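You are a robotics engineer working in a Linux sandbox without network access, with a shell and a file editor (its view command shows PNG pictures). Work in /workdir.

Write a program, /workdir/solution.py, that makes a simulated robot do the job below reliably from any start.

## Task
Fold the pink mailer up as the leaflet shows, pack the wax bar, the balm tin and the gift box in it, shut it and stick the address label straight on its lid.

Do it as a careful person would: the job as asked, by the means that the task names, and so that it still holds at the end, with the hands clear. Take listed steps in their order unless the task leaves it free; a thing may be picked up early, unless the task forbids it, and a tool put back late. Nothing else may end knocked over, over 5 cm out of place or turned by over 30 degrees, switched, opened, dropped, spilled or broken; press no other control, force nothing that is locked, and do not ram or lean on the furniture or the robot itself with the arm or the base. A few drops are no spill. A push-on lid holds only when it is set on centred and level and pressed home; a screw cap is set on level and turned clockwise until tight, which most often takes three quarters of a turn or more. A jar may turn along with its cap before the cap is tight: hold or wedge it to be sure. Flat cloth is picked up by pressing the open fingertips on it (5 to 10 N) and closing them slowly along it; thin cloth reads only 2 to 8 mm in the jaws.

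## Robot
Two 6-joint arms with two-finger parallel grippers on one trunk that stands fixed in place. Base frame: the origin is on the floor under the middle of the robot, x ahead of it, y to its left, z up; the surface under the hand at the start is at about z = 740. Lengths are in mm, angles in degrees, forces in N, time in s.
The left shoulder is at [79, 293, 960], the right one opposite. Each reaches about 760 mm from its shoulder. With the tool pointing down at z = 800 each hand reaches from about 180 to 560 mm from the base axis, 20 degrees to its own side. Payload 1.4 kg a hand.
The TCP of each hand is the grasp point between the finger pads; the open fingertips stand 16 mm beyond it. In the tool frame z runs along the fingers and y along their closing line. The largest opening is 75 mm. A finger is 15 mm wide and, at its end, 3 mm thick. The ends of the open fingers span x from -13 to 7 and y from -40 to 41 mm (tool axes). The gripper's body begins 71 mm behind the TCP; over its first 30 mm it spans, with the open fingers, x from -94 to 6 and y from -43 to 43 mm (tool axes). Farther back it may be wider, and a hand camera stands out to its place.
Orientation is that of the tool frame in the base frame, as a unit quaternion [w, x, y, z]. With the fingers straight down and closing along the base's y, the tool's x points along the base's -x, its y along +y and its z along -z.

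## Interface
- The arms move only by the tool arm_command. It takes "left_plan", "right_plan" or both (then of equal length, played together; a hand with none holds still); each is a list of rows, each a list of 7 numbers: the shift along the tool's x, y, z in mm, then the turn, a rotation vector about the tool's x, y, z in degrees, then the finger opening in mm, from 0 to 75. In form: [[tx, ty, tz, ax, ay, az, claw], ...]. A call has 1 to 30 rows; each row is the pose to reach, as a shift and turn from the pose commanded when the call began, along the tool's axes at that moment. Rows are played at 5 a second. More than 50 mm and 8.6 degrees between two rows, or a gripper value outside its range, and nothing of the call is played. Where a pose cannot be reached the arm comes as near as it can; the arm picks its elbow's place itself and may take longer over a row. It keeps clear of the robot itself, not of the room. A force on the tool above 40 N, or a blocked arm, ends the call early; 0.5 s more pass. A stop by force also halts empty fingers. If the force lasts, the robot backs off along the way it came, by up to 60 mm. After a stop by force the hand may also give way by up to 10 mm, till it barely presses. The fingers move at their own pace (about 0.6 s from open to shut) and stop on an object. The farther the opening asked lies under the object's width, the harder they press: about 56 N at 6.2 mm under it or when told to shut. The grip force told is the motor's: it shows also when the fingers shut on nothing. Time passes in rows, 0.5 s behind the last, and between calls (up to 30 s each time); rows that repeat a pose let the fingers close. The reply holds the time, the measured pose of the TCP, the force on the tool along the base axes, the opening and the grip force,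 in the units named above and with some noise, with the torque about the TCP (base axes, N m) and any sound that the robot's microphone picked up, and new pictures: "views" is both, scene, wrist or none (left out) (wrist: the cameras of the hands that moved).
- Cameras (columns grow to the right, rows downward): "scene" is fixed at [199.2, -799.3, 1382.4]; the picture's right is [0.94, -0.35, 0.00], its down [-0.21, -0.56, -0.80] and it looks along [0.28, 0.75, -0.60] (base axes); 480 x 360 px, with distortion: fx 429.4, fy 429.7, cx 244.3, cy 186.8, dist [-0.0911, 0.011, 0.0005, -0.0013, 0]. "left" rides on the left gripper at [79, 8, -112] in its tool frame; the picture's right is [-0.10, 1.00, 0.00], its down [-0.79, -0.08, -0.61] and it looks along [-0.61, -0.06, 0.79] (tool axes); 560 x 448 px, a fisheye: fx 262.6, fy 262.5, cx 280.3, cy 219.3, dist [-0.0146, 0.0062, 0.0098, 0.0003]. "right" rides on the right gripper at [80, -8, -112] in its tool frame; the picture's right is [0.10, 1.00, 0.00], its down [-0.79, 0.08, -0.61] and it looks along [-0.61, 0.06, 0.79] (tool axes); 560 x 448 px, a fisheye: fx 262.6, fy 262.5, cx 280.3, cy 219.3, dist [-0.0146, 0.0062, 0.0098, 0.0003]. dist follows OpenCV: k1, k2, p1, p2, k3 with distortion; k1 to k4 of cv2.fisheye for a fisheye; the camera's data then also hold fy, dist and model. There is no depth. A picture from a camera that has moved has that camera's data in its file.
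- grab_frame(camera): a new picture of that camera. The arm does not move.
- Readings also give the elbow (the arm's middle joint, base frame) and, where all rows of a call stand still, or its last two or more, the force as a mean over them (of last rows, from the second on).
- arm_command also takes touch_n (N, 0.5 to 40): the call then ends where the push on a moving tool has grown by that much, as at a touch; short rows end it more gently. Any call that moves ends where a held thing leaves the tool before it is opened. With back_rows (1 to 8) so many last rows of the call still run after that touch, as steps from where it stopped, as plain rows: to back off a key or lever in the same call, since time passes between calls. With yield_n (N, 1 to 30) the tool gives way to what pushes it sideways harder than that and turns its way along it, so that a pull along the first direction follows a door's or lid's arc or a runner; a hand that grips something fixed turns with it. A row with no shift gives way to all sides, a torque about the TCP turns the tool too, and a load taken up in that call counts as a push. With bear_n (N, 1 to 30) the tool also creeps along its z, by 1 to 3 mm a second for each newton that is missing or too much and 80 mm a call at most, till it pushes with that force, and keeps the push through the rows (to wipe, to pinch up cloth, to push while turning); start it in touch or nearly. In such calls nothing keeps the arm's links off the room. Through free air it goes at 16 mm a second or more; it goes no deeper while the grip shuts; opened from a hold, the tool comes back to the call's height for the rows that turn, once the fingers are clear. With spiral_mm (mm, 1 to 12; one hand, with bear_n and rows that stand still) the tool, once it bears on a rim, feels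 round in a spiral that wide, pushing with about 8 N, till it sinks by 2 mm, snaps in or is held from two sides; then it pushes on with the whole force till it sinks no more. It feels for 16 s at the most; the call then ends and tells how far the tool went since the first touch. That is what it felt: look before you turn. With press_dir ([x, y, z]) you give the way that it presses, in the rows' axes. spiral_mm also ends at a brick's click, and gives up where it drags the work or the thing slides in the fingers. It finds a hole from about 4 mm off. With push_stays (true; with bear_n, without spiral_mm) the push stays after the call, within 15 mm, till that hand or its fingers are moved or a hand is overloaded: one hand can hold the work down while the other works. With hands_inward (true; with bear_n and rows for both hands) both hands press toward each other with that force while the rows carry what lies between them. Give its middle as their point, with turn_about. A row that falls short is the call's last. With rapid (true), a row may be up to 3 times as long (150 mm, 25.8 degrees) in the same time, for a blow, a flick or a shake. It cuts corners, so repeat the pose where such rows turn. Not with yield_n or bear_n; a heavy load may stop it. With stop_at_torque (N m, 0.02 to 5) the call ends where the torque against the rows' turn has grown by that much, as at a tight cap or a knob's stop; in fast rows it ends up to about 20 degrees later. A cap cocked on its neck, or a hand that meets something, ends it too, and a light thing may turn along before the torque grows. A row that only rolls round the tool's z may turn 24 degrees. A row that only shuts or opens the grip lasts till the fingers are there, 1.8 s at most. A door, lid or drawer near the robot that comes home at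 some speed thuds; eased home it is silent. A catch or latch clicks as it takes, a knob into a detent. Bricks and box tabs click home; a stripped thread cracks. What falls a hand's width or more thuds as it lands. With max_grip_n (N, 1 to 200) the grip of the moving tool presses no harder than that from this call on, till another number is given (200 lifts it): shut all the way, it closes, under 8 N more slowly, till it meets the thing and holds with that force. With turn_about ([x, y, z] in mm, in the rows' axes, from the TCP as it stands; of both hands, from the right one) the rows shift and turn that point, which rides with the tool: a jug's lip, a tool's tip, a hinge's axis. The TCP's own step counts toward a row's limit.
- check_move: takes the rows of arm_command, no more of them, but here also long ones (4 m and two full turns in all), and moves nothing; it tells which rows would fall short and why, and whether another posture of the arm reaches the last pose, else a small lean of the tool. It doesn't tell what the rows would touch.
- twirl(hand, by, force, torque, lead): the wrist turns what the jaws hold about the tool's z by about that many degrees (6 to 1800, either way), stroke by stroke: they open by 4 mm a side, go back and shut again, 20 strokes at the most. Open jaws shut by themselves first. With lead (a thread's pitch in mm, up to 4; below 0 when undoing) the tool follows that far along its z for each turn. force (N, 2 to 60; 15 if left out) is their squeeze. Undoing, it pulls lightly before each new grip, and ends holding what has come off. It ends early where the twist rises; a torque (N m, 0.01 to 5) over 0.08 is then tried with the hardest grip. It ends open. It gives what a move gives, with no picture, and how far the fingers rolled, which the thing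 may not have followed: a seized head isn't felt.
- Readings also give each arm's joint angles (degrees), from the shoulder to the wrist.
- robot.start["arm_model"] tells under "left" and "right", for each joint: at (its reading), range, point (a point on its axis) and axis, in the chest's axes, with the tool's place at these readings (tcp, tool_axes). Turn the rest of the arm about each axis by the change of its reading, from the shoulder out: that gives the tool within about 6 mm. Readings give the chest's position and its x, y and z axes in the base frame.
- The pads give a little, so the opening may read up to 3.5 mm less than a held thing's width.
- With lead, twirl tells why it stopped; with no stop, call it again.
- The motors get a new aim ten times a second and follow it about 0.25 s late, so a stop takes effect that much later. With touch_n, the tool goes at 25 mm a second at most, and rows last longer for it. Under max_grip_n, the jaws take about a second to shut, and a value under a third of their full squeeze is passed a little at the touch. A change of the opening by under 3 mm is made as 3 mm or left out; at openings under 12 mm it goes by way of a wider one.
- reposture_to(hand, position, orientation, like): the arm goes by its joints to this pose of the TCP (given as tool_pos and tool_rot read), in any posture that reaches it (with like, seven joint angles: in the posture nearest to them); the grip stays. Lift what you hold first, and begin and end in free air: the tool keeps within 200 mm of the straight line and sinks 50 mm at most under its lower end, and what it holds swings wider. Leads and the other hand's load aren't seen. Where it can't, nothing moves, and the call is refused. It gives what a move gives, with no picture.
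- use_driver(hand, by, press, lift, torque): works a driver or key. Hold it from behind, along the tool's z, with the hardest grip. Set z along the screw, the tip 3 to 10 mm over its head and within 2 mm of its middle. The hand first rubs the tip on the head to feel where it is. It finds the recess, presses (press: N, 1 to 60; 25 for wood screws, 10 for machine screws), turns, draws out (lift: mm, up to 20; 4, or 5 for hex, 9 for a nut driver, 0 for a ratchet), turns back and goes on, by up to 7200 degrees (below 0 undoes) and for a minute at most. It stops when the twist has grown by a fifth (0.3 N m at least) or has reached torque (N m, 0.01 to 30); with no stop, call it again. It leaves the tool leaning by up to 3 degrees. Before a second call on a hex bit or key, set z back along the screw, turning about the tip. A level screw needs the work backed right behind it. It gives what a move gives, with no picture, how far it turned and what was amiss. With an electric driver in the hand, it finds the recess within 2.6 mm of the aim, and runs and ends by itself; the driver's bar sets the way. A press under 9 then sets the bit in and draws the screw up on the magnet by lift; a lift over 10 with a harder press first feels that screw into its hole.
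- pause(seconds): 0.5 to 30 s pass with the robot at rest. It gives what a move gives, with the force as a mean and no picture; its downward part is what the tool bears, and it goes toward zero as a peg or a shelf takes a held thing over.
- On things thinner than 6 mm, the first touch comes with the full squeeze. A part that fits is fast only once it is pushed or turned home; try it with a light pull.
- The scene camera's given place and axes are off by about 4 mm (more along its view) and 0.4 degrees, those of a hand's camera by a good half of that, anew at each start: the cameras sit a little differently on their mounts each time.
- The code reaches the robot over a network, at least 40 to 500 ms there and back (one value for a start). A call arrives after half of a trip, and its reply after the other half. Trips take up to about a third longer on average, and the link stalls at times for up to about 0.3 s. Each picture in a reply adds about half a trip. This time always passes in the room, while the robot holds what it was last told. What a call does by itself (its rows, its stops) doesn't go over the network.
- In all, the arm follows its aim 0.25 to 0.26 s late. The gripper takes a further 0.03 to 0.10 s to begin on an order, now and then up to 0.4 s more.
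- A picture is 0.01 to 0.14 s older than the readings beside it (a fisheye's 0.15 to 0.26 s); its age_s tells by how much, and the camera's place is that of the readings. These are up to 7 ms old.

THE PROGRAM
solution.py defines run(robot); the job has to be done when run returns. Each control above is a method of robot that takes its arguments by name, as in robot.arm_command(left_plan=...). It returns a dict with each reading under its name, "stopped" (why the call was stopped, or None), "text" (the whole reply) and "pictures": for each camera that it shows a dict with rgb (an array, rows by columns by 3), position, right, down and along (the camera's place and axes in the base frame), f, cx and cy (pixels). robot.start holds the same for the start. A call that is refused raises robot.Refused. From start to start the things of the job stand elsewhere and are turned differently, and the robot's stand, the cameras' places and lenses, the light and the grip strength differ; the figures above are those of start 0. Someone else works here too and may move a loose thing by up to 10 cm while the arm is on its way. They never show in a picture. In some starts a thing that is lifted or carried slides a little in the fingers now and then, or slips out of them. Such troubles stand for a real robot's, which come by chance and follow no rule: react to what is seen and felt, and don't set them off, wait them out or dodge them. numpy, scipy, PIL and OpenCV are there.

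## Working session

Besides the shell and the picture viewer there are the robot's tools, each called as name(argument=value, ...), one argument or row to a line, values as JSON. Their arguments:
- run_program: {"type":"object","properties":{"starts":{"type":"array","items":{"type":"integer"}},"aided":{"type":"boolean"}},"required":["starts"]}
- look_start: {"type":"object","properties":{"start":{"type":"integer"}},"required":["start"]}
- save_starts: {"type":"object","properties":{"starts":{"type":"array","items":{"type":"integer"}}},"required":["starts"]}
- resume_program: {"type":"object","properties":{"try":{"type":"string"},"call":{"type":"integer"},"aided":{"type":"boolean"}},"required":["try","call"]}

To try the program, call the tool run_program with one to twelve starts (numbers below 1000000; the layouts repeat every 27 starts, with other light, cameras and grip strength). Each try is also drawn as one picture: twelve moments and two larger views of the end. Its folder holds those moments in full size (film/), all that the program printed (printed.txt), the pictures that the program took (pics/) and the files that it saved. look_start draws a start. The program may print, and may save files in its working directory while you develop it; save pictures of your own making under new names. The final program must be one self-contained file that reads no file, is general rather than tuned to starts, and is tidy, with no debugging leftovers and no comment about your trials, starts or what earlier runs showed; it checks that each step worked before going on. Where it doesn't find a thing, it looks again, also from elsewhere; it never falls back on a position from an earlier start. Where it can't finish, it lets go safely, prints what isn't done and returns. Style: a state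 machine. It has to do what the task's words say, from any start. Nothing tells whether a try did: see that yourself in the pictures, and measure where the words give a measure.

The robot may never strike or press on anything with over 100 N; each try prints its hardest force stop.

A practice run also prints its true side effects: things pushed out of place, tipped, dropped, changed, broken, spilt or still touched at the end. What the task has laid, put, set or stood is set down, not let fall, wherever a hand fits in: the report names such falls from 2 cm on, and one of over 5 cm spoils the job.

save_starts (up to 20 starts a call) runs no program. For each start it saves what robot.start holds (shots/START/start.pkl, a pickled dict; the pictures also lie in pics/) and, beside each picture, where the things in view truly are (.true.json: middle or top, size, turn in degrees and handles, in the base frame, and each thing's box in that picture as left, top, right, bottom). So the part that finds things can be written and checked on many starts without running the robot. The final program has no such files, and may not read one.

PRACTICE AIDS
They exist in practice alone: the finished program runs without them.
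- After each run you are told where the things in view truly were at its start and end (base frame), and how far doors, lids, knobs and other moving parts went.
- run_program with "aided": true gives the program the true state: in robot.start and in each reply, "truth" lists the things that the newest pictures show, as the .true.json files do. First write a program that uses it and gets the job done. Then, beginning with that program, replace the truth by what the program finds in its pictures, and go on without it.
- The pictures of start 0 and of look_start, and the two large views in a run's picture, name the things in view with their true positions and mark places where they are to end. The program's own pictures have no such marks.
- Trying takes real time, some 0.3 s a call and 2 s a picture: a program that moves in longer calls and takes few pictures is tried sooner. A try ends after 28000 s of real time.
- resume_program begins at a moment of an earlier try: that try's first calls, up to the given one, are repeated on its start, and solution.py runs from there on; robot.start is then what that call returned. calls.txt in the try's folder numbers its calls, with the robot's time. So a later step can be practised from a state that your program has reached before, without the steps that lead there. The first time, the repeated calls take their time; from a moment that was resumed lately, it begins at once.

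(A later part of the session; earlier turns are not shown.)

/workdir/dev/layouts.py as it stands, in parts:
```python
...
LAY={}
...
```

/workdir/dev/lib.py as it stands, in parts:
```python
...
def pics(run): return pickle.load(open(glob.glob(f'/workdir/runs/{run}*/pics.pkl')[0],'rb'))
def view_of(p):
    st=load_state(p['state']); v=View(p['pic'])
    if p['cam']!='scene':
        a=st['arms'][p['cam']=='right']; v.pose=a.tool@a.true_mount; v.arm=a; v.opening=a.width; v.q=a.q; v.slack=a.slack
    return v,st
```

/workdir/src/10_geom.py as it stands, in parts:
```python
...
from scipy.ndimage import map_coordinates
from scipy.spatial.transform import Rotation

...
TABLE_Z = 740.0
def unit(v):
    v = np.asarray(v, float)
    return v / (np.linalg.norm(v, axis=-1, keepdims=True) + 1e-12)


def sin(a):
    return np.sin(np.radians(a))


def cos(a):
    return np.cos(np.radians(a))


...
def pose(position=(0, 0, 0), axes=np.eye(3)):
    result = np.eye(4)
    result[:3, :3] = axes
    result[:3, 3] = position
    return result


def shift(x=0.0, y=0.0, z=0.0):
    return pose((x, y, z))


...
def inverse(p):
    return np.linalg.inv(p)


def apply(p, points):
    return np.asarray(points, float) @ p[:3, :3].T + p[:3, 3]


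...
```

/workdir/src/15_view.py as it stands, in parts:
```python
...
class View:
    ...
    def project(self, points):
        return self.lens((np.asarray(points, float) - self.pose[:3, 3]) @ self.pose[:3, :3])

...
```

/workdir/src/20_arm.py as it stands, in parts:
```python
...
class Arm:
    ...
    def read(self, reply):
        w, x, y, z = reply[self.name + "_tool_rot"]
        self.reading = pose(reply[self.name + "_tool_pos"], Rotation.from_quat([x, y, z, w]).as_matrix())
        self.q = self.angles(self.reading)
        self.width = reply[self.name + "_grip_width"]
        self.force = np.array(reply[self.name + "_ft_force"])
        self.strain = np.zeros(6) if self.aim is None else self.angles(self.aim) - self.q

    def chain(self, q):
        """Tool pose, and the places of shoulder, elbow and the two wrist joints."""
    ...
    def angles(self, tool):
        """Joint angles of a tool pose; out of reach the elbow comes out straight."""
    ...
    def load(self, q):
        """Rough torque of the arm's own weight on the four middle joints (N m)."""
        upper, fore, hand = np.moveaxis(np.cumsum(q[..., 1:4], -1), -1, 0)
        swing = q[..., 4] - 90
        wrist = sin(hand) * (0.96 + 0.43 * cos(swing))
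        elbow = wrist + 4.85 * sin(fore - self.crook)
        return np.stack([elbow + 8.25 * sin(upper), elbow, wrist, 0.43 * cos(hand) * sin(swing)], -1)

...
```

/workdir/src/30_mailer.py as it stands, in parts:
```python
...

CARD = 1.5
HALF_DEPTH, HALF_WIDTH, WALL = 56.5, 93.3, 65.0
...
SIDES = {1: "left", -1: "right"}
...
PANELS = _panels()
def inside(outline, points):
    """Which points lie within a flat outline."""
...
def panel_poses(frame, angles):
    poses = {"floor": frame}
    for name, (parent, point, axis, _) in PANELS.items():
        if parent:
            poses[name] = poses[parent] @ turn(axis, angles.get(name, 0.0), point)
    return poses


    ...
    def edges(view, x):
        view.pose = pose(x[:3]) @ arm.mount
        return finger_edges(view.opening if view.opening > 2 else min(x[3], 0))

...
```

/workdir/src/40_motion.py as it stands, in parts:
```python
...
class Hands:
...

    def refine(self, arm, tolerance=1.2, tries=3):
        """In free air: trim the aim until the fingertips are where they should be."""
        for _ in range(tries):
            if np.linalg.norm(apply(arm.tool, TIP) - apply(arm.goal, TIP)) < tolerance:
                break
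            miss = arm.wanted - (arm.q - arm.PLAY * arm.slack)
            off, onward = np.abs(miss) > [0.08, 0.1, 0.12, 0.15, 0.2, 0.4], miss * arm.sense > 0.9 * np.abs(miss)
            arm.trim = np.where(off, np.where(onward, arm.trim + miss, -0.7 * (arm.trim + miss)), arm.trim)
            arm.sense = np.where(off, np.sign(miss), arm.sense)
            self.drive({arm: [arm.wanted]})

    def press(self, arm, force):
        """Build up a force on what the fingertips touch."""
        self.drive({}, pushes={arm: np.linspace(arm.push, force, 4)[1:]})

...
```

```bash
cd /workdir && cat dev/build.py dev/devlib.py dev/last.sh dev/lib.py dev/layouts.py dev/mont.py dev/plot.py; for f in exp/e3.py exp/e4.py exp/e5.py; do echo "## $f"; cat $f; done; ls runs; ls shots; nproc; free -g; python3 -c "import mujoco" ; pip list 2>/dev/null | head -40
```

```text
#!/usr/bin/env python3
# build.py experiment.py [run mark]
import sys,glob,base64,zlib,pickle
src=''.join(open(f).read() for f in sorted(glob.glob('/workdir/src/*.py')))
res=None
if len(sys.argv)>2:
    b=open(glob.glob(f'/workdir/runs/{sys.argv[2]}*/state_{sys.argv[3]}.pkl')[0],'rb').read(); res=base64.b64encode(zlib.compress(b)).decode(); print('resume at call',pickle.loads(b)[0])
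open('/workdir/solution.py','w').write(src+open('/workdir/dev/devlib.py').read()+f'RESUME={res!r}\n'+open(sys.argv[1]).read())
compile(open('/workdir/solution.py').read(),'solution.py','exec')
# ---- development only
import pickle, base64, zlib, time, traceback, json
np.set_printoptions(precision=1,suppress=True,linewidth=220)
_LOG=open('log.txt','w')
def log(*a):
    print(*[round(float(x),2) if isinstance(x,(float,np.floating)) else x for x in a],file=_LOG,flush=True)
NAMES={'front wall':'front','back wall':'back','lid':'lid','tuck flap':'tuck'}
for _s in('left','right'):
    for _a,_b in(('front ear',)*2,('back ear',)*2,('lid wing','wing'),('outer wall','outer'),('wall top','top'),('inner wall','inner')): NAMES[f'{_s} {_a}']=f'{_s} {_b}'
class Rec:
    def __init__(s,robot,n=0):
        s.r=robot; s.start=robot.start; s.Refused=robot.Refused; s.n=n; s.truth={}; s.ang={}; s.job=None; s.fresh=[]; s.take(robot.start); s.pics=[]
    def take(s,r):
        s.fresh=[]
        for t in r.get('truth',[]):
            s.truth[t['name']]=t; k=NAMES.get(t['name'][12:])
            if k: s.ang[k]=t['now']; s.fresh.append(k)
    def __getattr__(s,n):
        def f(**kw):
            try: r=getattr(s.r,n)(**kw)
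            finally: s.n+=1
            s.take(r)
            for l in r['text'].split('\n'):
                if not l.startswith(('clock','left_','right_','chest','taken')) and 'joints allow' not in l: log('  !',s.n,l)
            for c,p in r['pictures'].items():
                j=s.job
                s.pics.append(dict(n=s.n,cam=c,pic=p,truth=dict(s.truth),ang=dict(s.ang),fresh=s.fresh,state=j and pickle.dumps(state_of(j))))
            return r
        return f
def state_of(j):
    d={k:v for k,v in j.__dict__.items() if k not in('robot','left','right','arms','reply')}
    d['_arms']=[dict(a.__dict__) for a in j.arms]; return d
def mark(j,name):
    pickle.dump((j.robot.n,state_of(j),j.robot.truth,j.robot.ang),open(f'state_{name}.pkl','wb')); log('== mark',name,j.robot.n,'t',j.reply.get('clock'))
def short(k): return ''.join(w[0].upper() for w in k.split()) if ' ' in k else k
def show(j,tag='',pic=None):
    r=j.robot
    for c in (pic or '').split(): r.grab_frame(camera=c)
    m=r.truth.get('pink mailer',{}); B=inverse(j.box)
    log(f'[{r.n}]',tag,m.get('centre'),m.get('yaw',-90)+90,m.get('tilt'),' '.join(f'{short(k)}={r.ang[k]:.0f}' for k in PANELS if k in r.fresh and abs(r.ang[k])>.5),
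        '|',*[x for a in j.arms if moved(a) for x in (a.name[0],apply(B@a.tool,TIP),apply(B@a.tool,TIP)-apply(B@a.goal,TIP),'F',B[:3,:3]@a.force,f'w{a.width}')])
def run(robot):
    t0=time.time()
    if RESUME:
        n,st,truth,ang=pickle.loads(zlib.decompress(base64.b64decode(RESUME))); rec=Rec(robot,n); rec.truth={**truth,**rec.truth}; rec.ang={**ang,**rec.ang}
        j=Job.__new__(Job); j.arms=[Arm.__new__(Arm),Arm.__new__(Arm)]; j.left,j.right=j.arms
        for a,d in zip(j.arms,st.pop('_arms')): a.__dict__.update(d)
        j.__dict__.update(st); j.robot=rec; j.reply=robot.start
    else:
        rec=Rec(robot); j=Job(rec)
    rec.job=j
    try: experiment(j)
    except Exception: log("".join(l for l in traceback.format_exc().splitlines(True) if "~~" not in l and "^^" not in l)); print("CRASH")
    log('real',time.time()-t0,'cpu',time.process_time(),'pics',len(rec.pics))
    pickle.dump(rec.pics,open('pics.pkl','wb'))
_LAST={}
def moved(a):
    p=np.r_[apply(a.tool,TIP),a.aim[:3,3],a.width]; m=np.abs(p-_LAST.get(a.name,0)).max()>1.5
    if m: _LAST[a.name]=p
    return m
#!/bin/bash
# last.sh [npics cols scale]
d=$(ls -d /workdir/runs/* | tail -1); cut -c1-230 $d/log.txt
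[ -n "$1" ] && python3 /workdir/dev/mont.py /workdir/v/a.png ${2:-3} ${3:-1} $(ls $d/pics/*.png | tail -$1)
import glob,pickle,sys
exec(''.join(open(f).read() for f in sorted(glob.glob('/workdir/src/*.py'))))
np.set_printoptions(precision=1,suppress=True,linewidth=200)
log=print
def load_state(b):
    st=pickle.loads(b); arms=[Arm.__new__(Arm),Arm.__new__(Arm)]
    for a,d in zip(arms,st.pop('_arms')): a.__dict__.update(d)
    st['arms']=arms; return st
def pics(run): return pickle.load(open(glob.glob(f'/workdir/runs/{run}*/pics.pkl')[0],'rb'))
def view_of(p):
    st=load_state(p['state']); v=View(p['pic'])
    if p['cam']!='scene':
        a=st['arms'][p['cam']=='right']; v.pose=a.tool@a.true_mount; v.arm=a; v.opening=a.width; v.q=a.q; v.slack=a.slack
    return v,st
exec(open('/workdir/dev/lib.py').read())
import json
LAY={}
for s in range(20):
    seen={}
    for f in glob.glob(f'/workdir/shots/{s}/pics/*.true.json'):
        d=json.load(open(f)); d=d if isinstance(d,list) else d.get('things',d)
        for t in d: seen.setdefault(t['name'],t)
    g=lambda n:on_table(*seen[n]['centre'][:2],seen[n]['yaw']+90) if n in seen else None
    LAY[s]=dict(box=g('pink mailer'),tray=g('order tray'),feeder=g('label feeder'),seen=seen)
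#!/usr/bin/env python3
# mont.py out cols scale files...
import sys
from PIL import Image, ImageDraw
out,cols,sc=sys.argv[1],int(sys.argv[2]),float(sys.argv[3])
fs=sys.argv[4:]
ims=[Image.open(f).convert('RGB') for f in fs]
ims=[m.resize((int(m.width*sc),int(m.height*sc)),Image.LANCZOS) for m in ims]
w=max(m.width for m in ims); h=max(m.height for m in ims)
W=Image.new('RGB',(w*cols,h*((len(ims)+cols-1)//cols)))
for i,(m,f) in enumerate(zip(ims,fs)):
    ImageDraw.Draw(m).text((3,3),'/'.join(f.split('/')[-3:]).replace('/pics','').replace('.png',''),fill=(255,255,0))
    W.paste(m,(w*(i%cols),h*(i//cols)))
W.save(out)
import numpy as np,cv2
def plot(series,w=500,h=300,title=''):
    im=np.full((h,w,3),255,np.uint8); allp=np.vstack([np.c_[x,y] for x,y in series]); lo,hi=allp.min(0),allp.max(0)+1e-9
    f=lambda p:((np.array(p)-lo)/(hi-lo)*[w-50,-(h-30)]+[40,h-20]).astype(np.int32)
    for v in np.linspace(lo[1],hi[1],7): cv2.putText(im,f'{v:.2f}',(0,int(f([0,v])[1])),0,.35,(0,0,0)); cv2.line(im,tuple(map(int,f([lo[0],v]))),tuple(map(int,f([hi[0],v]))),(220,220,220))
    for v in np.linspace(lo[0],hi[0],7): cv2.putText(im,f'{v:.1f}',(int(f([v,0])[0])-10,h-3),0,.35,(0,0,0))
    for (x,y),c in zip(series,[(255,0,0),(0,0,255),(0,160,0),(200,0,200),(0,160,160),(0,0,0)]*5):
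        p=f(np.c_[x,y]); cv2.polylines(im,[p],False,c); [cv2.circle(im,tuple(map(int,q)),2,c,-1) for q in p]
    cv2.putText(im,title,(w//2,12),0,.5,(0,0,0)); return im
## exp/e3.py
Job=Base
def experiment(j):
    j.find_mailer(); j.calibrate(); L,R=j.arms
    j.swing({a:j.rest_pose(a) for a in j.arms}); mark(j,'cal')
    for a in j.arms: log(np.round(a.drag*100),np.round(a.sag*100))
    B=j.box; H=lambda *a,**k:B@hand_pose(*a,**k)
    j.swing({R:H((0,-40,30),45,20),L:H((0,240,30),0,0,-12)},{R:0,L:0}); show(j,'over','left')
    for k in range(2): j.refine(L,0,1); j.refine(R,0,1); show(j,'refined')
    j.move(R,H((0,-40,0),45,20)); j.press(R,-8*Z); j.move(L,H((0,240,-1),0,0,-12),stride=10); j.press(L,-1*Z); show(j,'down')
    j.move(L,H((0,229,-1),0,0,-12),push=-Z,stride=4); show(j,'slid')
    j.press(L,B[:3,:3]@[0,-3,-.5]); show(j,'pushed','scene left')
    for a in (3,6,10,15,20,30,45):
        j.move(L,H((0,93.3+135*cos(a),135*sin(a)),0,0,-12-a*.5),push=B[:3,:3]@[0,-2*cos(a),-2*sin(a)]*(a<18),stride=4); show(j,a)
    show(j,'','scene left')
## exp/e4.py
Job=Base
def experiment(j):
    L,R=j.arms
    B=j.box; H=lambda *a,**k:B@hand_pose(*a,**k); V=lambda *v:B[:3,:3]@v
    j.swing({R:H((0,-40,30),45,20)},{R:0,L:0}); j.move(R,H((0,-40,0),45,20)); j.press(R,-8*Z); mark(j,'hold')
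    for name,ang,at,op,f in [('shut-35',(0,0,-35),(1,0,15),0,4),('shut-58',(0,0,-58),(1,0,15),0,4),('open-10',(0,0,-10),(1,37.5,15),75,4),('open-30',(0,0,-30),(1,37.5,15),75,4),('open-55',(0,0,-55),(1,37.5,15),75,4),
        ('corner',(-35,35,-35),(-6,0,15),0,4),('flat',(-90,45,0),(-3,0,15),0,4)]:
        P=lambda y,z:H((0,y,z),*ang,at=at)
        try:
            log(name,L.margin(P(235,0)))
            j.swing({L:P(238,25)},{L:op}); j.move(L,P(238,-1),stride=10); j.move(L,P(228,-1),push=V(0,-1,0),stride=4); j.press(L,V(0,-f,-.5)); show(j,'pushed','left')
            for z in (2,6,12): j.move(L,P(228,z),push=V(0,-f,0),stride=2); show(j,z)
            j.move(L,P(250,25)); show(j,'off')
            if j.robot.ang['left outer']>1:
                j.move(L,P(250,60),P(210,60),P(210,-2)); j.move(L,P(210,30)); show(j,'flat')
        except Trouble as e: log(e)
## exp/e5.py
Job=Base
def experiment(j):
    L,R=j.arms
    B=j.box; H=lambda *a,**k:B@hand_pose(*a,**k); V=lambda *v:B[:3,:3]@v
    P=lambda a,r,lean=-45,at=(0,20,16):H((5,93.3+r*cos(a),r*sin(a)),0,0,lean,at=at)
    j.move(L,P(45,126),P(48,112),stride=5); j.move(L,P(30,112),P(15,115),P(5,115),P(5,150),stride=12); j.grip(L,0)
    j.move(R,H((0,-30,15),90,20),H((0,-85,15),90,30),H((0,-85,-1),90,30)); j.press(R,-12*Z)
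    Q=lambda a,r:P(a,r,np.interp(a,[100,150],[-45,-15]),(0,0,16))
    j.move(L,Q(2,150),Q(3,110),Q(20,90),Q(35,70),Q(50,50),stride=12); last=50; show(j,50)
    for top,wait in ((96,0),(96,0),(96,8),(96,30),(145,10),(145,30)):
        j.move(L,*[Q(a,50) for a in steps(last,top,10)],stride=12)
        if wait: j.call('pause',seconds=wait)
        show(j,f'to {top} {wait}')
        last=50 if top<100 else 70; j.move(L,*[Q(a,50) for a in steps(top,last,10)],B@shift(y=25)@inverse(B)@Q(last,50),stride=12); show(j,f'back {last}')
    for i in range(1): j.call('pause',seconds=20); show(j,'wait')
002_start0
003_start0
003_start1
003_start2
004_start0
004_start13
005_start13
006_start13
007_start13
008_start13
009_start13
010_start13
011_start13
012_start13
013_start13
014_start13
015_start13
016_start13
017_start13
0
1
10
11
12
13
14
15
16
17
18
19
2
3
4
5
6
7
8
9
2
               total        used        free      shared  buff/cache   available
Mem:               3           0           3           0           0           3
Swap:              0           0           0
```

View /workdir/start0/pics/000_scene.png

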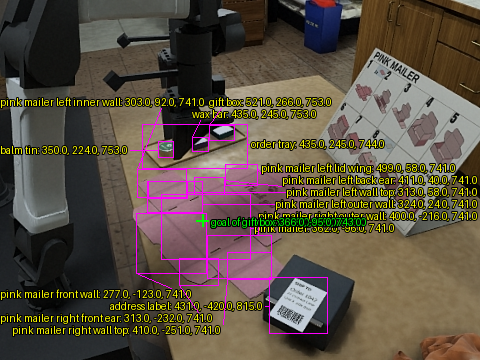

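```bash
cd /workdir && ls v pics; python3 - <<'E'
exec(open('/workdir/dev/layouts.py').read())
allk={}
for s in LAY:
    for k,t in LAY[s]['seen'].items(): allk.setdefault(k,(s,t))
for k,(s,t) in allk.items(): print(s,{a:b for a,b in t.items() if a not in('box',)})
E
```

```text
pics:

v:
a.png
b.png
ortho.png
0 {'name': 'pink mailer', 'centre': [362.0, -96.0, 741.0], 'size': [186.0, 113.0, 3.0], 'yaw': -73.0, 'tilt': 0, 'foot_top_z': [740.0, 743.0]}
0 {'name': 'wax bar', 'centre': [435.0, 245.0, 753.0], 'size': [75.0, 45.0, 18.0], 'yaw': -79.0, 'tilt': 0, 'foot_top_z': [744.0, 762.0]}
0 {'name': 'pink mailer inside', 'top': [366.0, -95.0, 743.0], 'size': [142.0, 86.0], 'yaw': -73.0}
0 {'name': 'balm tin', 'centre': [350.0, 224.0, 753.0], 'size': [52.0, 52.0, 19.0], 'yaw': -68.0, 'tilt': 0, 'foot_top_z': [744.0, 763.0]}
0 {'name': 'gift box', 'centre': [521.0, 266.0, 753.0], 'size': [52.0, 52.0, 18.0], 'yaw': -72.0, 'tilt': 0, 'foot_top_z': [744.0, 762.0]}
0 {'name': 'address label', 'centre': [431.0, -420.0, 815.0], 'size': [60.0, 90.0, 0.0], 'yaw': -54.0, 'tilt': 0, 'foot_top_z': [814.0, 816.0]}
0 {'name': 'pink mailer left inner wall', 'centre': [303.0, 92.0, 741.0], 'handles': [[295.0, 115.0, 741.0]], 'moves': 'turns', 'axis': [0.95, 0.3, 0.0], 'pivot': [312.0, 61.0, 741.0], 'now': 0.0, 'shut_open': [90.0, 0.0]}
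0 {'name': 'order tray', 'centre': [435.0, 245.0, 744.0], 'size': [130.0, 280.0, 9.0], 'yaw': -76.0, 'tilt': 0, 'foot_top_z': [740.0, 749.0]}
0 {'name': 'pink mailer left wall top', 'centre': [313.0, 58.0, 741.0], 'moves': 'turns', 'axis': [0.95, 0.3, 0.0], 'pivot': [314.0, 55.0, 741.0], 'now': 0.0, 'shut_open': [90.0, 0.0]}
0 {'name': 'pink mailer front wall', 'centre': [277.0, -123.0, 741.0], 'moves': 'turns', 'axis': [-0.3, 0.95, 0.0], 'pivot': [308.0, -113.0, 741.0], 'now': 0.0, 'shut_open': [90.0, 0.0]}
0 {'name': 'pink mailer left back ear', 'centre': [411.0, 40.0, 741.0], 'handles': [[401.0, 57.0, 741.0]], 'moves': 'turns', 'axis': [0.95, 0.3, 0.0], 'pivot': [421.0, 16.0, 741.0], 'now': 0.0, 'shut_open': [90.0, 0.0]}
0 {'name': 'pink mailer left outer wall', 'centre': [324.0, 24.0, 741.0], 'moves': 'turns', 'axis': [0.95, 0.3, 0.0], 'pivot': [334.0, -7.0, 741.0], 'now': -0.0, 'shut_open': [90.0, 0.0]}
0 {'name': 'pink mailer right front ear', 'centre': [313.0, -232.0, 741.0], 'handles': [[322.0, -250.0, 741.0]], 'moves': 'turns', 'axis': [-0.95, -0.3, 0.0], 'pivot': [303.0, -209.0, 741.0], 'now': -0.0, 'shut_open': [90.0, 0.0]}
0 {'name': 'pink mailer right outer wall', 'centre': [400.0, -216.0, 741.0], 'moves': 'turns', 'axis': [-0.95, -0.3, 0.0], 'pivot': [390.0, -185.0, 741.0], 'now': -0.0, 'shut_open': [90.0, 0.0]}
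0 {'name': 'pink mailer left lid wing', 'centre': [499.0, 58.0, 741.0], 'handles': [[502.0, 84.0, 741.0]], 'moves': 'turns', 'axis': [0.95, 0.3, 0.0], 'pivot': [504.0, 34.0, 741.0], 'now': 0.0, 'shut_open': [90.0, 0.0]}
0 {'name': 'pink mailer right wall top', 'centre': [410.0, -251.0, 741.0], 'moves': 'turns', 'axis': [-0.95, -0.3, 0.0], 'pivot': [409.0, -247.0, 741.0], 'now': 0.0, 'shut_open': [90.0, 0.0]}
1 {'name': 'label feeder', 'centre': [510.0, -366.0, 777.0], 'size': [120.0, 118.0, 75.0], 'yaw': -92.0, 'tilt': 0, 'foot_top_z': [740.0, 815.0]}
1 {'name': 'pink mailer right inner wall', 'centre': [483.0, -235.0, 741.0], 'handles': [[490.0, -258.0, 741.0]], 'moves': 'turns', 'axis': [-0.96, -0.27, 0.0], 'pivot': [475.0, -204.0, 741.0], 'now': 0.0, 'shut_open': [90.0, 0.0]}
1 {'name': 'orange t-shirt', 'centre': [661.0, -569.0, 770.0], 'corners': [[766.0, -498.0, 742.0], [612.0, -476.0, 741.0], [585.0, -667.0, 758.0], [683.0, -658.0, 814.0]], 'top_z': 840.0, 'own_corners': [[673.0, -601.0, 749.0], [679.0, -575.0, 741.0], [748.0, -511.0, 741.0], [562.0, -596.0, 742.0]], 'lies_open': 0.22, 'neck': [645.0, -526.0, 742.0]}
2 {'name': 'pink mailer left front ear', 'centre': [291.0, 31.0, 741.0], 'handles': [[298.0, 50.0, 741.0]], 'moves': 'turns', 'axis': [0.99, -0.17, 0.0], 'pivot': [284.0, 7.0, 741.0], 'now': -0.0, 'shut_open': [90.0, 0.0]}
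4 {'name': 'pink mailer back wall', 'centre': [541.0, -145.0, 741.0], 'moves': 'turns', 'axis': [0.06, -1.0, 0.0], 'pivot': [509.0, -147.0, 741.0], 'now': -0.0, 'shut_open': [90.0, 0.0]}
4 {'name': 'pink mailer right back ear', 'centre': [547.0, -260.0, 741.0], 'handles': [[544.0, -279.0, 741.0]], 'moves': 'turns', 'axis': [-1.0, -0.06, 0.0], 'pivot': [547.0, -235.0, 741.0], 'now': 0.0, 'shut_open': [90.0, 0.0]}
5 {'name': 'pink mailer right lid wing', 'centre': [560.0, -278.0, 741.0], 'handles': [[563.0, -304.0, 741.0]], 'moves': 'turns', 'axis': [-0.95, 0.32, 0.0], 'pivot': [566.0, -255.0, 741.0], 'now': 0.0, 'shut_open': [90.0, 0.0]}
```

```bash
cd /workdir && ls runs/017_start13 runs/017_start13/* | head -60; cat runs/017_start13/log.txt | cut -c1-200; ls runs/002_start0/pics runs/004_start0/pics | head -80; python3 - <<'E'
exec(open('/workdir/dev/lib.py').read())
import pickle
n,st,truth,ang=pickle.load(open('/workdir/runs/014_start13/state_under.pkl','rb'))
for k,t in truth.items():
    if 'lid' in k or 'tuck' in k or 'goal' in k or 'label' in k: print({a:b for a,b in t.items() if a!='box'})
print(truth.keys())
E
```

```text
runs/017_start13/calls.txt
runs/017_start13/film.png
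runs/017_start13/log.txt
runs/017_start13/pics.pkl
runs/017_start13/printed.txt
runs/017_start13/solution.py

runs/017_start13:
calls.txt
film
film.png
log.txt
pics
pics.pkl
printed.txt
solution.py

runs/017_start13/film:
00_123s.png
01_130s.png
02_140s.png
03_140s.png
04_148s.png
05_163s.png
06_199s.png
07_218s.png
08_257s.png
09_257s.png
10_282s.png
11_282s.png

runs/017_start13/pics:
080_right.json
080_right.png
[65] 50 [380.0, -39.0, 742.0] -10.0 0 LO=51 LT=7 LI=6 | l [  2.8 129.6  40.6] [0.8 4.2 2.3] F [1.2 1.7 0.6] w0.0 r [ -0.8 -87.3   1.2] [-0.8 -2.3  2.2] F [-1.6 -1.8 18. ] w69.9
[66] to 96 0 [381.0, -39.0, 742.0] -10.0 0 LO=90 | l [ 1.1 94.6 48.1] [-0.9  6.5 -1.6] F [ 1.5  1.8 -0.6] w0.0
[67] back 50 [381.0, -39.0, 742.0] -10.0 0 LO=48 LT=1 LI=1 | l [  1.4 150.   37. ] [-0.6 -0.4 -1.3] F [-2.2 -0.4  0.6] w0.0
[68] to 96 0 [381.0, -39.0, 742.0] -10.0 0 LO=92 LT=1 LI=1 | l [ 0.9 92.7 48.8] [-1.1  4.6 -1. ] F [ 2.7  2.5 -0.4] w0.0
[69] back 50 [381.0, -39.0, 742.0] -10.0 0 LO=48 LT=1 LI=1 | l [  2.1 151.3  37.4] [ 0.1  0.9 -0.9] F [-2.5 -0.3  1.1] w0.0
[71] to 96 8 [381.0, -39.0, 742.0] -11.0 0 LO=92 LT=1 LI=1 | l [ 1.8 92.4 48.8] [-0.2  4.3 -0.9] F [ 1.5  2.  -0.9] w0.0
[72] back 50 [381.0, -39.0, 742.0] -11.0 0 LO=51 LT=1 LI=1 | l [  1.3 151.5  36.4] [-0.7  1.1 -1.9] F [-1.5 -0.5  1.3] w0.0
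[74] to 96 30 [381.0, -39.0, 742.0] -11.0 0 LO=93 LT=1 LI=1 | l [ 1.  91.6 49. ] [-1.   3.5 -0.7] F [ 1.8  1.9 -1.2] w0.0
[75] back 50 [381.0, -39.0, 742.0] -11.0 0 LO=52 LT=1 LI=1 | l [  1.8 151.3  37.7] [-0.2  0.8 -0.6] F [-2.1 -0.5  1. ] w0.0
[77] to 145 10 [381.0, -39.0, 741.0] -11.0 0 LO=139 LT=1 LI=1 | l [ 2.5 53.2 34.6] [0.5 0.8 5.9] F [-2.6  2.6  3.6] w0.0
[78] back 70 [381.0, -39.0, 742.0] -11.0 0 LO=82 LT=1 LI=1 | l [  1.3 136.   46.6] [-0.7  0.6 -0.3] F [-3.1 -1.3 -0.2] w0.0
[80] to 145 30 [381.0, -39.0, 741.0] -11.0 0 LO=139 LT=1 LI=1 | l [ 3.1 53.1 35.5] [1.1 0.8 6.8] F [-1.9  1.5  2.5] w0.0
[81] back 70 [381.0, -39.0, 742.0] -11.0 0 LO=82 LT=1 LI=1 | l [  1.3 135.8  46.2] [-0.7  0.4 -0.8] F [-2.6 -0.8  1.1] w0.0
[82] wait [381.0, -39.0, 742.0] -11.0 0 LO=82 LT=1 LI=1 |
real 225.38 cpu 0.58 pics 0
runs/002_start0/pics:
000_left.json
000_left.png
000_right.json
000_right.png
000_scene.json
000_scene.png
002_right.json
002_right.png
002_scene.json
002_scene.png
003_right.json
003_right.png
003_scene.json
003_scene.png
004_right.json
004_right.png
005_right.json
005_right.png
006_right.json
006_right.png
006_scene.json
006_scene.png
007_right.json
007_right.png
007_scene.json
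007_scene.png
008_right.json
008_right.png
010_right.json
010_right.png

runs/004_start0/pics:
000_left.json
000_left.png
000_right.json
000_right.png
000_scene.json
000_scene.png
003_left.json
003_left.png
004_right.json
004_right.png
007_left.json
007_left.png
009_left.json
009_left.png
012_left.json
012_left.png
014_left.json
014_left.png
017_left.json
017_left.png
019_left.json
019_left.png
022_left.json
022_left.png
024_left.json
024_left.png
028_right.json
028_right.png
030_right.json
030_right.png
033_right.json
033_right.png
035_right.json
035_right.png
038_right.json
038_right.png
040_right.json
040_right.png
043_right.json
043_right.png
045_right.json
045_right.png
108_left.json
108_left.png
111_left.json
111_left.png
115_left.json
{'name': 'address label', 'centre': [439.0, -390.0, 815.0], 'size': [60.0, 90.0, 0.0], 'yaw': -100.0, 'tilt': 0, 'foot_top_z': [814.0, 816.0]}
{'name': 'label feeder', 'centre': [476.0, -396.0, 777.0], 'size': [120.0, 118.0, 75.0], 'yaw': -100.0, 'tilt': 0, 'foot_top_z': [740.0, 815.0]}
{'name': 'pink mailer left lid wing', 'centre': [573.0, 34.0, 741.0], 'handles': [[588.0, 55.0, 741.0]], 'moves': 'turns', 'axis': [0.98, -0.18, 0.0], 'pivot': [567.0, 11.0, 741.0], 'now': 0.0, 'shut_open': [90.0, 0.0]}
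{'name': 'pink mailer lid', 'centre': [554.0, -70.0, 741.0], 'moves': 'turns', 'axis': [-0.18, -0.98, 0.0], 'pivot': [500.0, -61.0, 741.0], 'now': -0.0, 'shut_open': [90.0, 0.0]}
{'name': 'pink mailer tuck flap', 'centre': [636.0, -85.0, 741.0], 'handles': [[657.0, -89.0, 741.0]], 'moves': 'turns', 'axis': [-0.18, -0.98, 0.0], 'pivot': [608.0, -80.0, 741.0], 'now': -0.0, 'shut_open': [90.0, 0.0]}
{'name': 'pink mailer right lid wing', 'centre': [535.0, -175.0, 741.0], 'handles': [[542.0, -200.0, 741.0]], 'moves': 'turns', 'axis': [-0.98, 0.18, 0.0], 'pivot': [537.0, -151.0, 741.0], 'now': 0.0, 'shut_open': [90.0, 0.0]}
dict_keys(['pink mailer', 'wax bar', 'pink mailer inside', 'balm tin', 'gift box', 'address label', 'pink mailer left inner wall', 'pink mailer left wall top', 'pink mailer left front ear', 'order tray', 'pink mailer left outer wall', 'label feeder', 'pink mailer left back ear', 'pink mailer right inner wall', 'pink mailer front wall', 'pink mailer right wall top', 'pink mailer right front ear', 'pink mailer right outer wall', 'pink mailer right back ear', 'pink mailer back wall', 'pink mailer left lid wing', 'pink mailer lid', 'pink mailer tuck flap', 'pink mailer right lid wing'])
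```

```bash
cd /workdir && python3 dev/mont.py v/a.png 3 0.8 runs/002_start0/pics/00[2-8]_right.png runs/002_start0/pics/010_right.png
```

```text
(no output)
```

View /workdir/v/a.png

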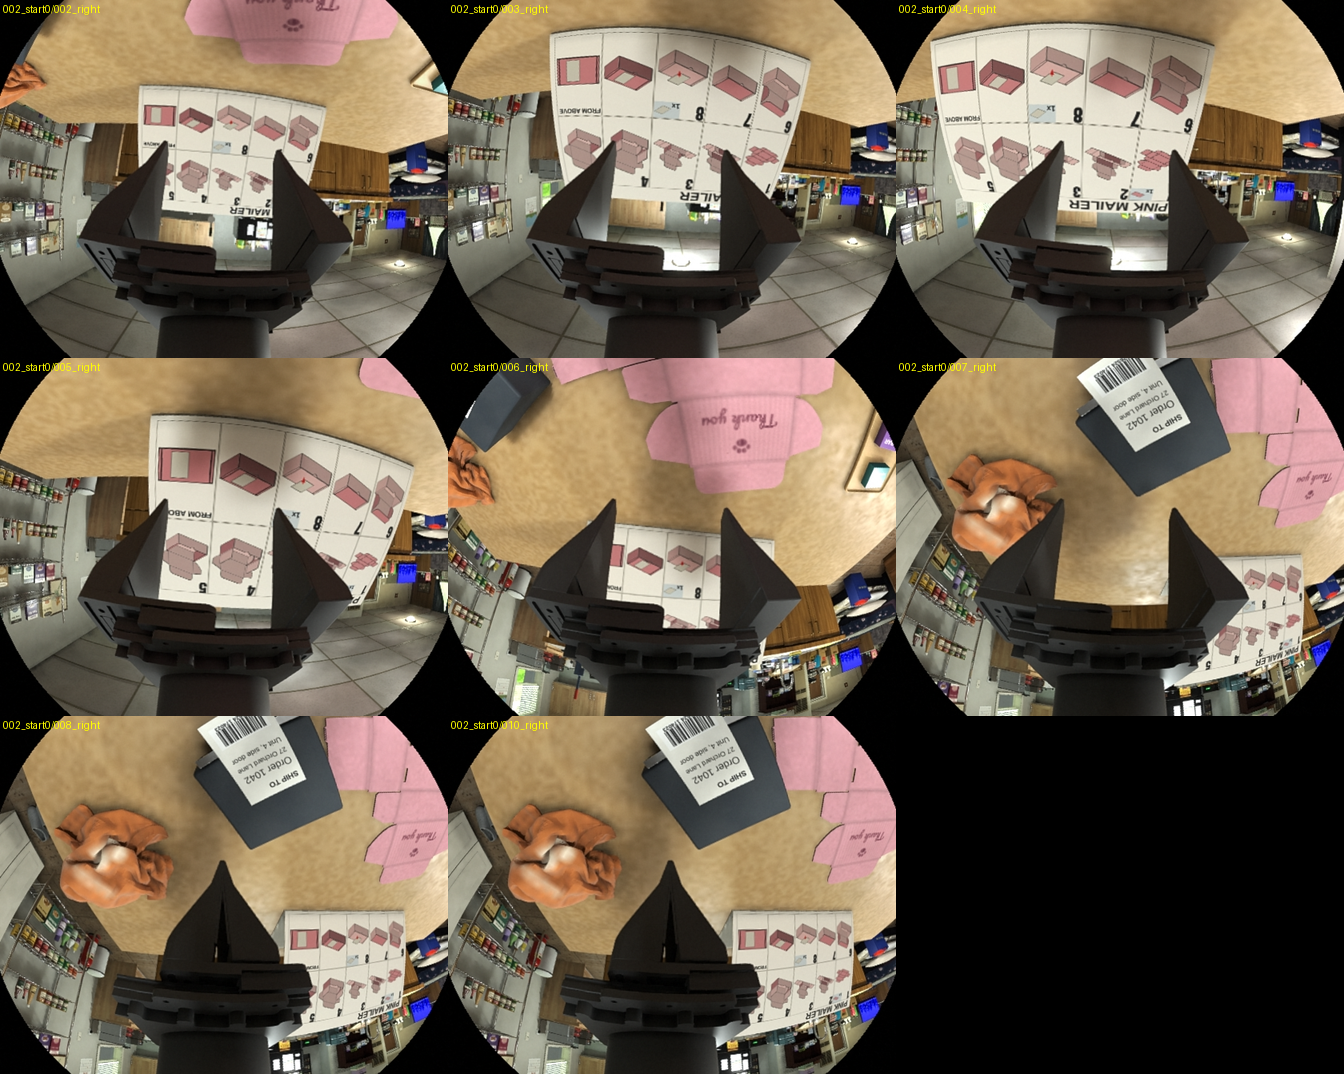

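```bash
cd /workdir && sed -i 's/^CARD = 1.5/CARD = 3.0/' src/30_mailer.py && python3 - <<'E'
import re
s=open('/workdir/src/40_motion.py').read()
a=s.index('    def refine('); b=s.index('    def press(')
open('/workdir/src/40_motion.py','w').write(s[:a]+s[b:])
E
rm dev/cal.pkl; cat dev/t8.py dev/t9.py; python3 - <<'E'
exec(open('/workdir/dev/lib.py').read())
import os
for r in ['004_start13','005','006','007','008','009','010','011','012','013','014','015','016']:
    try: print(r,[(p['n'],p['cam'][0]) for p in pics(r)])
    except Exception as e: print(r,e)
n,st,truth,ang=pickle.load(open('/workdir/runs/014_start13/state_under.pkl','rb'))
a=st['_arms'][0]; print(a['lengths'],a['limits'],a['to_tcp'],a['base'],a['crook'])
E
df -h /workdir | tail -1
```

```text
exec(open('/workdir/dev/lib.py').read())
P=pics('004_start0')[-5:]
ims=[]
for i,plane in ((0,'xz'),(4,'xz'),(3,'yz'),(2,'yz')):
    v,st=view_of(P[i]); T=st['arms'][1].tool; s=2.5
    u,w=np.meshgrid(np.arange(-130,130,1/s),np.arange(-200,40,1/s))
    pts=np.stack([u,u*0+(40 if i==0 else 0),w],-1) if plane=='xz' else np.stack([u*0-0,u,w],-1)
    px=v.project(apply(T,pts)).astype(np.float32)
    im=cv2.remap(v.rgb,px[...,0],px[...,1],cv2.INTER_CUBIC); im=(255*(im.clip(0,255)/255)**.6).astype(np.uint8)
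    for g in range(-120,130,20):
        x=int((g+130)*s); im[::4,x]=(255,255,0); cv2.putText(im,str(g),(x-10,10),0,.35,(255,0,0))
    for g in range(-200,40,20):
        y=int((g+200)*s); im[y,::4]=(255,255,0); cv2.putText(im,str(g),(0,y),0,.35,(255,0,0))
    ims.append(im)
cv2.imwrite('v/a.png',np.vstack([np.hstack(ims[:2]),np.hstack(ims[2:])])[...,::-1])
from t3 import *
A=[];B=[]
for s in range(2):
    L=pickle.load(open(f'runs/003_start{s}/log.pkl','rb'))
    for n,k,r in L[1:]:
        if 'qc' not in r: continue
        h=r['h']; K=out[s,h][0]; q,_=K.ik(np.array(r[h+'_tool_pos']),qmat(r[h+'_tool_rot']),r['qc']); p,R,J=K.jac(q)
        tau=np.degrees(J[:3]).T@np.array(r[h+'_ft_force'])/1000+J[3:].T@np.array(r[h+'_moment'])
        A.append(np.r_[q-r['qc'],tau,grav(K,q),r['qc']-r['q0']])
A=np.array(A)
for j in range(6):
    e,t,g,d=A[:,j],A[:,6+j],A[:,12+j],A[:,18+j]; k=np.abs(d)>4
    print(j,'Nm/deg',(e@t)/(e@e),'Nm/rad',(e@t)/(e@e)*57.3,'res',np.std(t-e*(e@t)/(e@e)),'lag',np.mean(-e[k]*np.sign(d[k])),np.std(-e[k]*np.sign(d[k])),'fric',np.mean(-t[k]*np.sign(d[k])),'vs load',np.polyfit(np.abs(g[k])+np.random.rand(k.sum())*1e-3,-e[k]*np.sign(d[k]),1))
import matplotlib
004_start13 [(3, 'l'), (4, 'r'), (6, 'l'), (8, 'l'), (10, 'l'), (12, 'l'), (14, 'l'), (16, 'l'), (18, 'l'), (20, 'l'), (23, 'r'), (25, 'r'), (27, 'r'), (29, 'r'), (31, 'r'), (33, 'r'), (35, 'r'), (37, 'r')]
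005 []
006 [(3, 'l'), (4, 'r'), (6, 'l'), (8, 'l'), (10, 'l'), (12, 'l'), (14, 'l'), (16, 'l'), (18, 'l'), (20, 'l'), (23, 'r'), (25, 'r'), (27, 'r'), (29, 'r'), (31, 'r'), (33, 'r'), (35, 'r'), (37, 'r'), (41, 'l'), (52, 's'), (53, 'l'), (61, 's'), (62, 'l')]
007 [(47, 'l'), (56, 'l'), (65, 'l'), (74, 'l'), (83, 'l'), (92, 'l'), (101, 'l')]
008 [(47, 'r'), (53, 'r'), (55, 'r'), (58, 'r'), (61, 'r'), (64, 'r'), (67, 'r'), (72, 's'), (73, 'l')]
009 [(47, 'r'), (53, 'r'), (55, 'r'), (58, 'r')]
010 []
011 [(47, 'r'), (60, 'r'), (69, 'r'), (71, 'r')]
012 [(47, 'r'), (57, 'r'), (63, 'r'), (73, 'r'), (75, 'r')]
013 [(47, 'r'), (53, 'r'), (70, 'r'), (93, 'r')]
014 [(47, 'l'), (53, 'l'), (54, 'r'), (58, 'l'), (59, 'r')]
015 [(61, 'l'), (63, 'l'), (69, 'l'), (72, 'l'), (75, 'l'), (78, 'l')]
016 [(68, 'l'), (71, 'l'), (74, 'l'), (77, 'l'), (80, 'l')]
[ 20.  264.  252.2  74. ] [[-148.  173.]
 [ -88.  118.]
 [   2.  175.]
 [ -88.   88.]
 [   2.  178.]
 [-118.  118.]] [ 44.   -0.1 166.3] [ 60.1 299.9 960.2] 13.745693196441465
/dev/vda        252G  1.8G   80G   3% /
```

```bash
cd /workdir && cat > src/35_room.py <<'E'

# ---------------------------------------------------------------- keeping clear

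class Solid:
    """A convex body: the planes of its faces, and points along its edges."""

    def __init__(self, corners, spacing=6.0):
        hull = ConvexHull(np.asarray(corners, float))
        self.corners = hull.points[hull.vertices]
        self.planes = np.unique(hull.equations.round(5), axis=0)
        on = np.abs(self.corners @ self.planes[:, :3].T + self.planes[:, 3]) < 0.02
        self.points = np.vstack([np.linspace(a, b, 2 + int(np.linalg.norm(b - a) / spacing))
                                 for (a, on_a), (b, on_b) in itertools.combinations(zip(self.corners, on), 2)
                                 if np.sum(on_a & on_b) > 1])
        self.middle = (self.corners.min(0) + self.corners.max(0)) / 2
        self.radius = np.linalg.norm(self.corners - self.middle, axis=1).max()

    def depth(self, points):
        """About how far points lie outside; below zero they are inside."""
        return (points @ self.planes[:, :3].T + self.planes[:, 3]).max(-1)


def block(xs, ys, zs, spacing=8.0):
    return Solid(list(itertools.product(xs, ys, zs)), spacing)


def rod(a, b, radius):
    axis = unit(np.subtract(b, a))
    u = unit(np.cross(axis, Y if abs(axis[1]) < 0.9 else X))
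    return Solid([np.add(end, radius * (cos(t) * u + sin(t) * np.cross(axis, u)))
                  for end in (a, b) for t in range(0, 360, 36)], 15.0)


def gap(first, second, enough=30.0):
    """Smallest distance between two sets of placed solids, and the names of the nearest two."""
    best = (enough, None, None)
    for name_a, (a, at_a) in first.items():
        back = inverse(at_a)
        for name_b, (b, at_b) in second.items():
            b_in_a = back @ at_b
            if a.depth(apply(b_in_a, b.middle)) - b.radius < best[0]:
                distance = min(a.depth(apply(b_in_a, b.points)).min(), b.depth(apply(inverse(b_in_a), a.points)).min())
                if distance < best[0]:
                    best = (distance, name_a, name_b)
    return best


def _finger(side, *sections):
    return Solid([(x, side * y, z) for z, far, thick in sections for x in (far, 7) for y in (0, thick)], 4.0)


FINGER_ENDS = {side: _finger(side, (15.5, -6, 2.6), (-13, -30, 7.6)) for side in SIDES}
FINGER_ROOTS = {side: _finger(side, (-13, -30, 7.6), (-41, -60, 19.5), (-53, -75, 24.6), (-68, -75, 24.6))
                for side in SIDES}
HAND_BODY = {
    "knuckles": block((-92, -70), (-43, 43), (-68, -52)),
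    "plate": block((-94, 10), (-43, 43), (-85, -68)),
    "motor": rod((-44, 0, -85), (-44, 0, -195), 30),
    "camera": Solid([(x, y, z) for x, low, high, half in [(-20, -135, -115, 10), (70, -135, -100, 20), (97, -135, -108, 20)]
                     for y in (-half, half) for z in (low, high)], 8.0),
}
WRIST_LINK = rod((0, 0, -100), (0, 0, 0), 32)
FOREARM = rod((0, 0, -252), (0, 0, 0), 30)
PLATFORM = {"platform": (block((-100, 150), (-400, 400), (845, 900), 20.0), pose())}
TABLE = {"table": (block((-500, 1500), (-1500, 1500), (0, TABLE_Z), 5000.0), pose())}
BOARDS = {name: Solid(np.vstack([panel[3] - CARD / 2 * Z, panel[3] + CARD / 2 * Z])) for name, panel in PANELS.items()}


def pointing(at, direction):
    across = unit(np.cross(direction, (0.01, 0.02, 1)))
    return pose(at, np.transpose([across, np.cross(unit(direction), across), unit(direction)]))


def arm_solids(arm, tool, opening):
    solids = {name: (solid, tool) for name, solid in HAND_BODY.items()}
    solids["camera"] = HAND_BODY["camera"], tool @ shift(y=8 * arm.side)
    for side in SIDES:
        finger = tool @ shift(y=side * opening / 2)
        solids[f"tip {side}"], solids[f"finger {side}"] = (FINGER_ENDS[side], finger), (FINGER_ROOTS[side], finger)
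    _, elbow, bend, wrist = arm.chain(arm.angles(tool))[1]
    solids["wrist"] = WRIST_LINK, pointing(wrist, wrist - bend)
    solids["forearm"] = FOREARM, pointing(bend, bend - elbow)
    return solids


def mailer_solids(frame, angles):
    return {name: (BOARDS[name], at) for name, at in panel_poses(frame, angles).items()}

E
sed -i 's/^from scipy.spatial.transform import Rotation/from scipy.spatial import ConvexHull\nfrom scipy.spatial.transform import Rotation/' src/10_geom.py
cat >> dev/lib.py <<'E'
def draw_solids(im,v,solids,col,s=1):
    for n,(so,at) in solids.items():
        p=apply(at,so.points); k=apply(inverse(v.pose),p)[:,2]>5
        if k.sum()<3: continue
        h=cv2.convexHull(((v.project(p[k])+.5)*s-.5).astype(np.float32)); cv2.polylines(im,[np.round(h).astype(np.int32)],True,col,1,cv2.LINE_AA)
def bright(v,s=1,g=.6): return cv2.resize((255*(v.rgb/255)**g).astype(np.uint8),None,fx=s,fy=s,interpolation=cv2.INTER_CUBIC)
def save(ims,cols=3,f='/workdir/v/a.png'):
    h=max(i.shape[0] for i in ims); w=max(i.shape[1] for i in ims); W=np.zeros((h*-(-len(ims)//cols),w*min(cols,len(ims)),3),np.uint8)
    for k,i in enumerate(ims): W[h*(k//cols):h*(k//cols)+i.shape[0],w*(k%cols):w*(k%cols)+i.shape[1]]=i
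    cv2.imwrite(f,W[...,::-1])
E
python3 - <<'E'
exec(open('/workdir/dev/lib.py').read())
P=pics('004_start0')[-5:]+[p for p in pics('014') if p['n']==59]
ims=[]
for p in P:
    v,st=view_of(p); o=st['arms'][p['cam']=='left']; im=bright(v)
    draw_solids(im,v,arm_solids(o,o.tool,o.width),(0,255,0)); ims.append(im[::-1,::-1])
save(ims)
E
```

```text
(no output)
```

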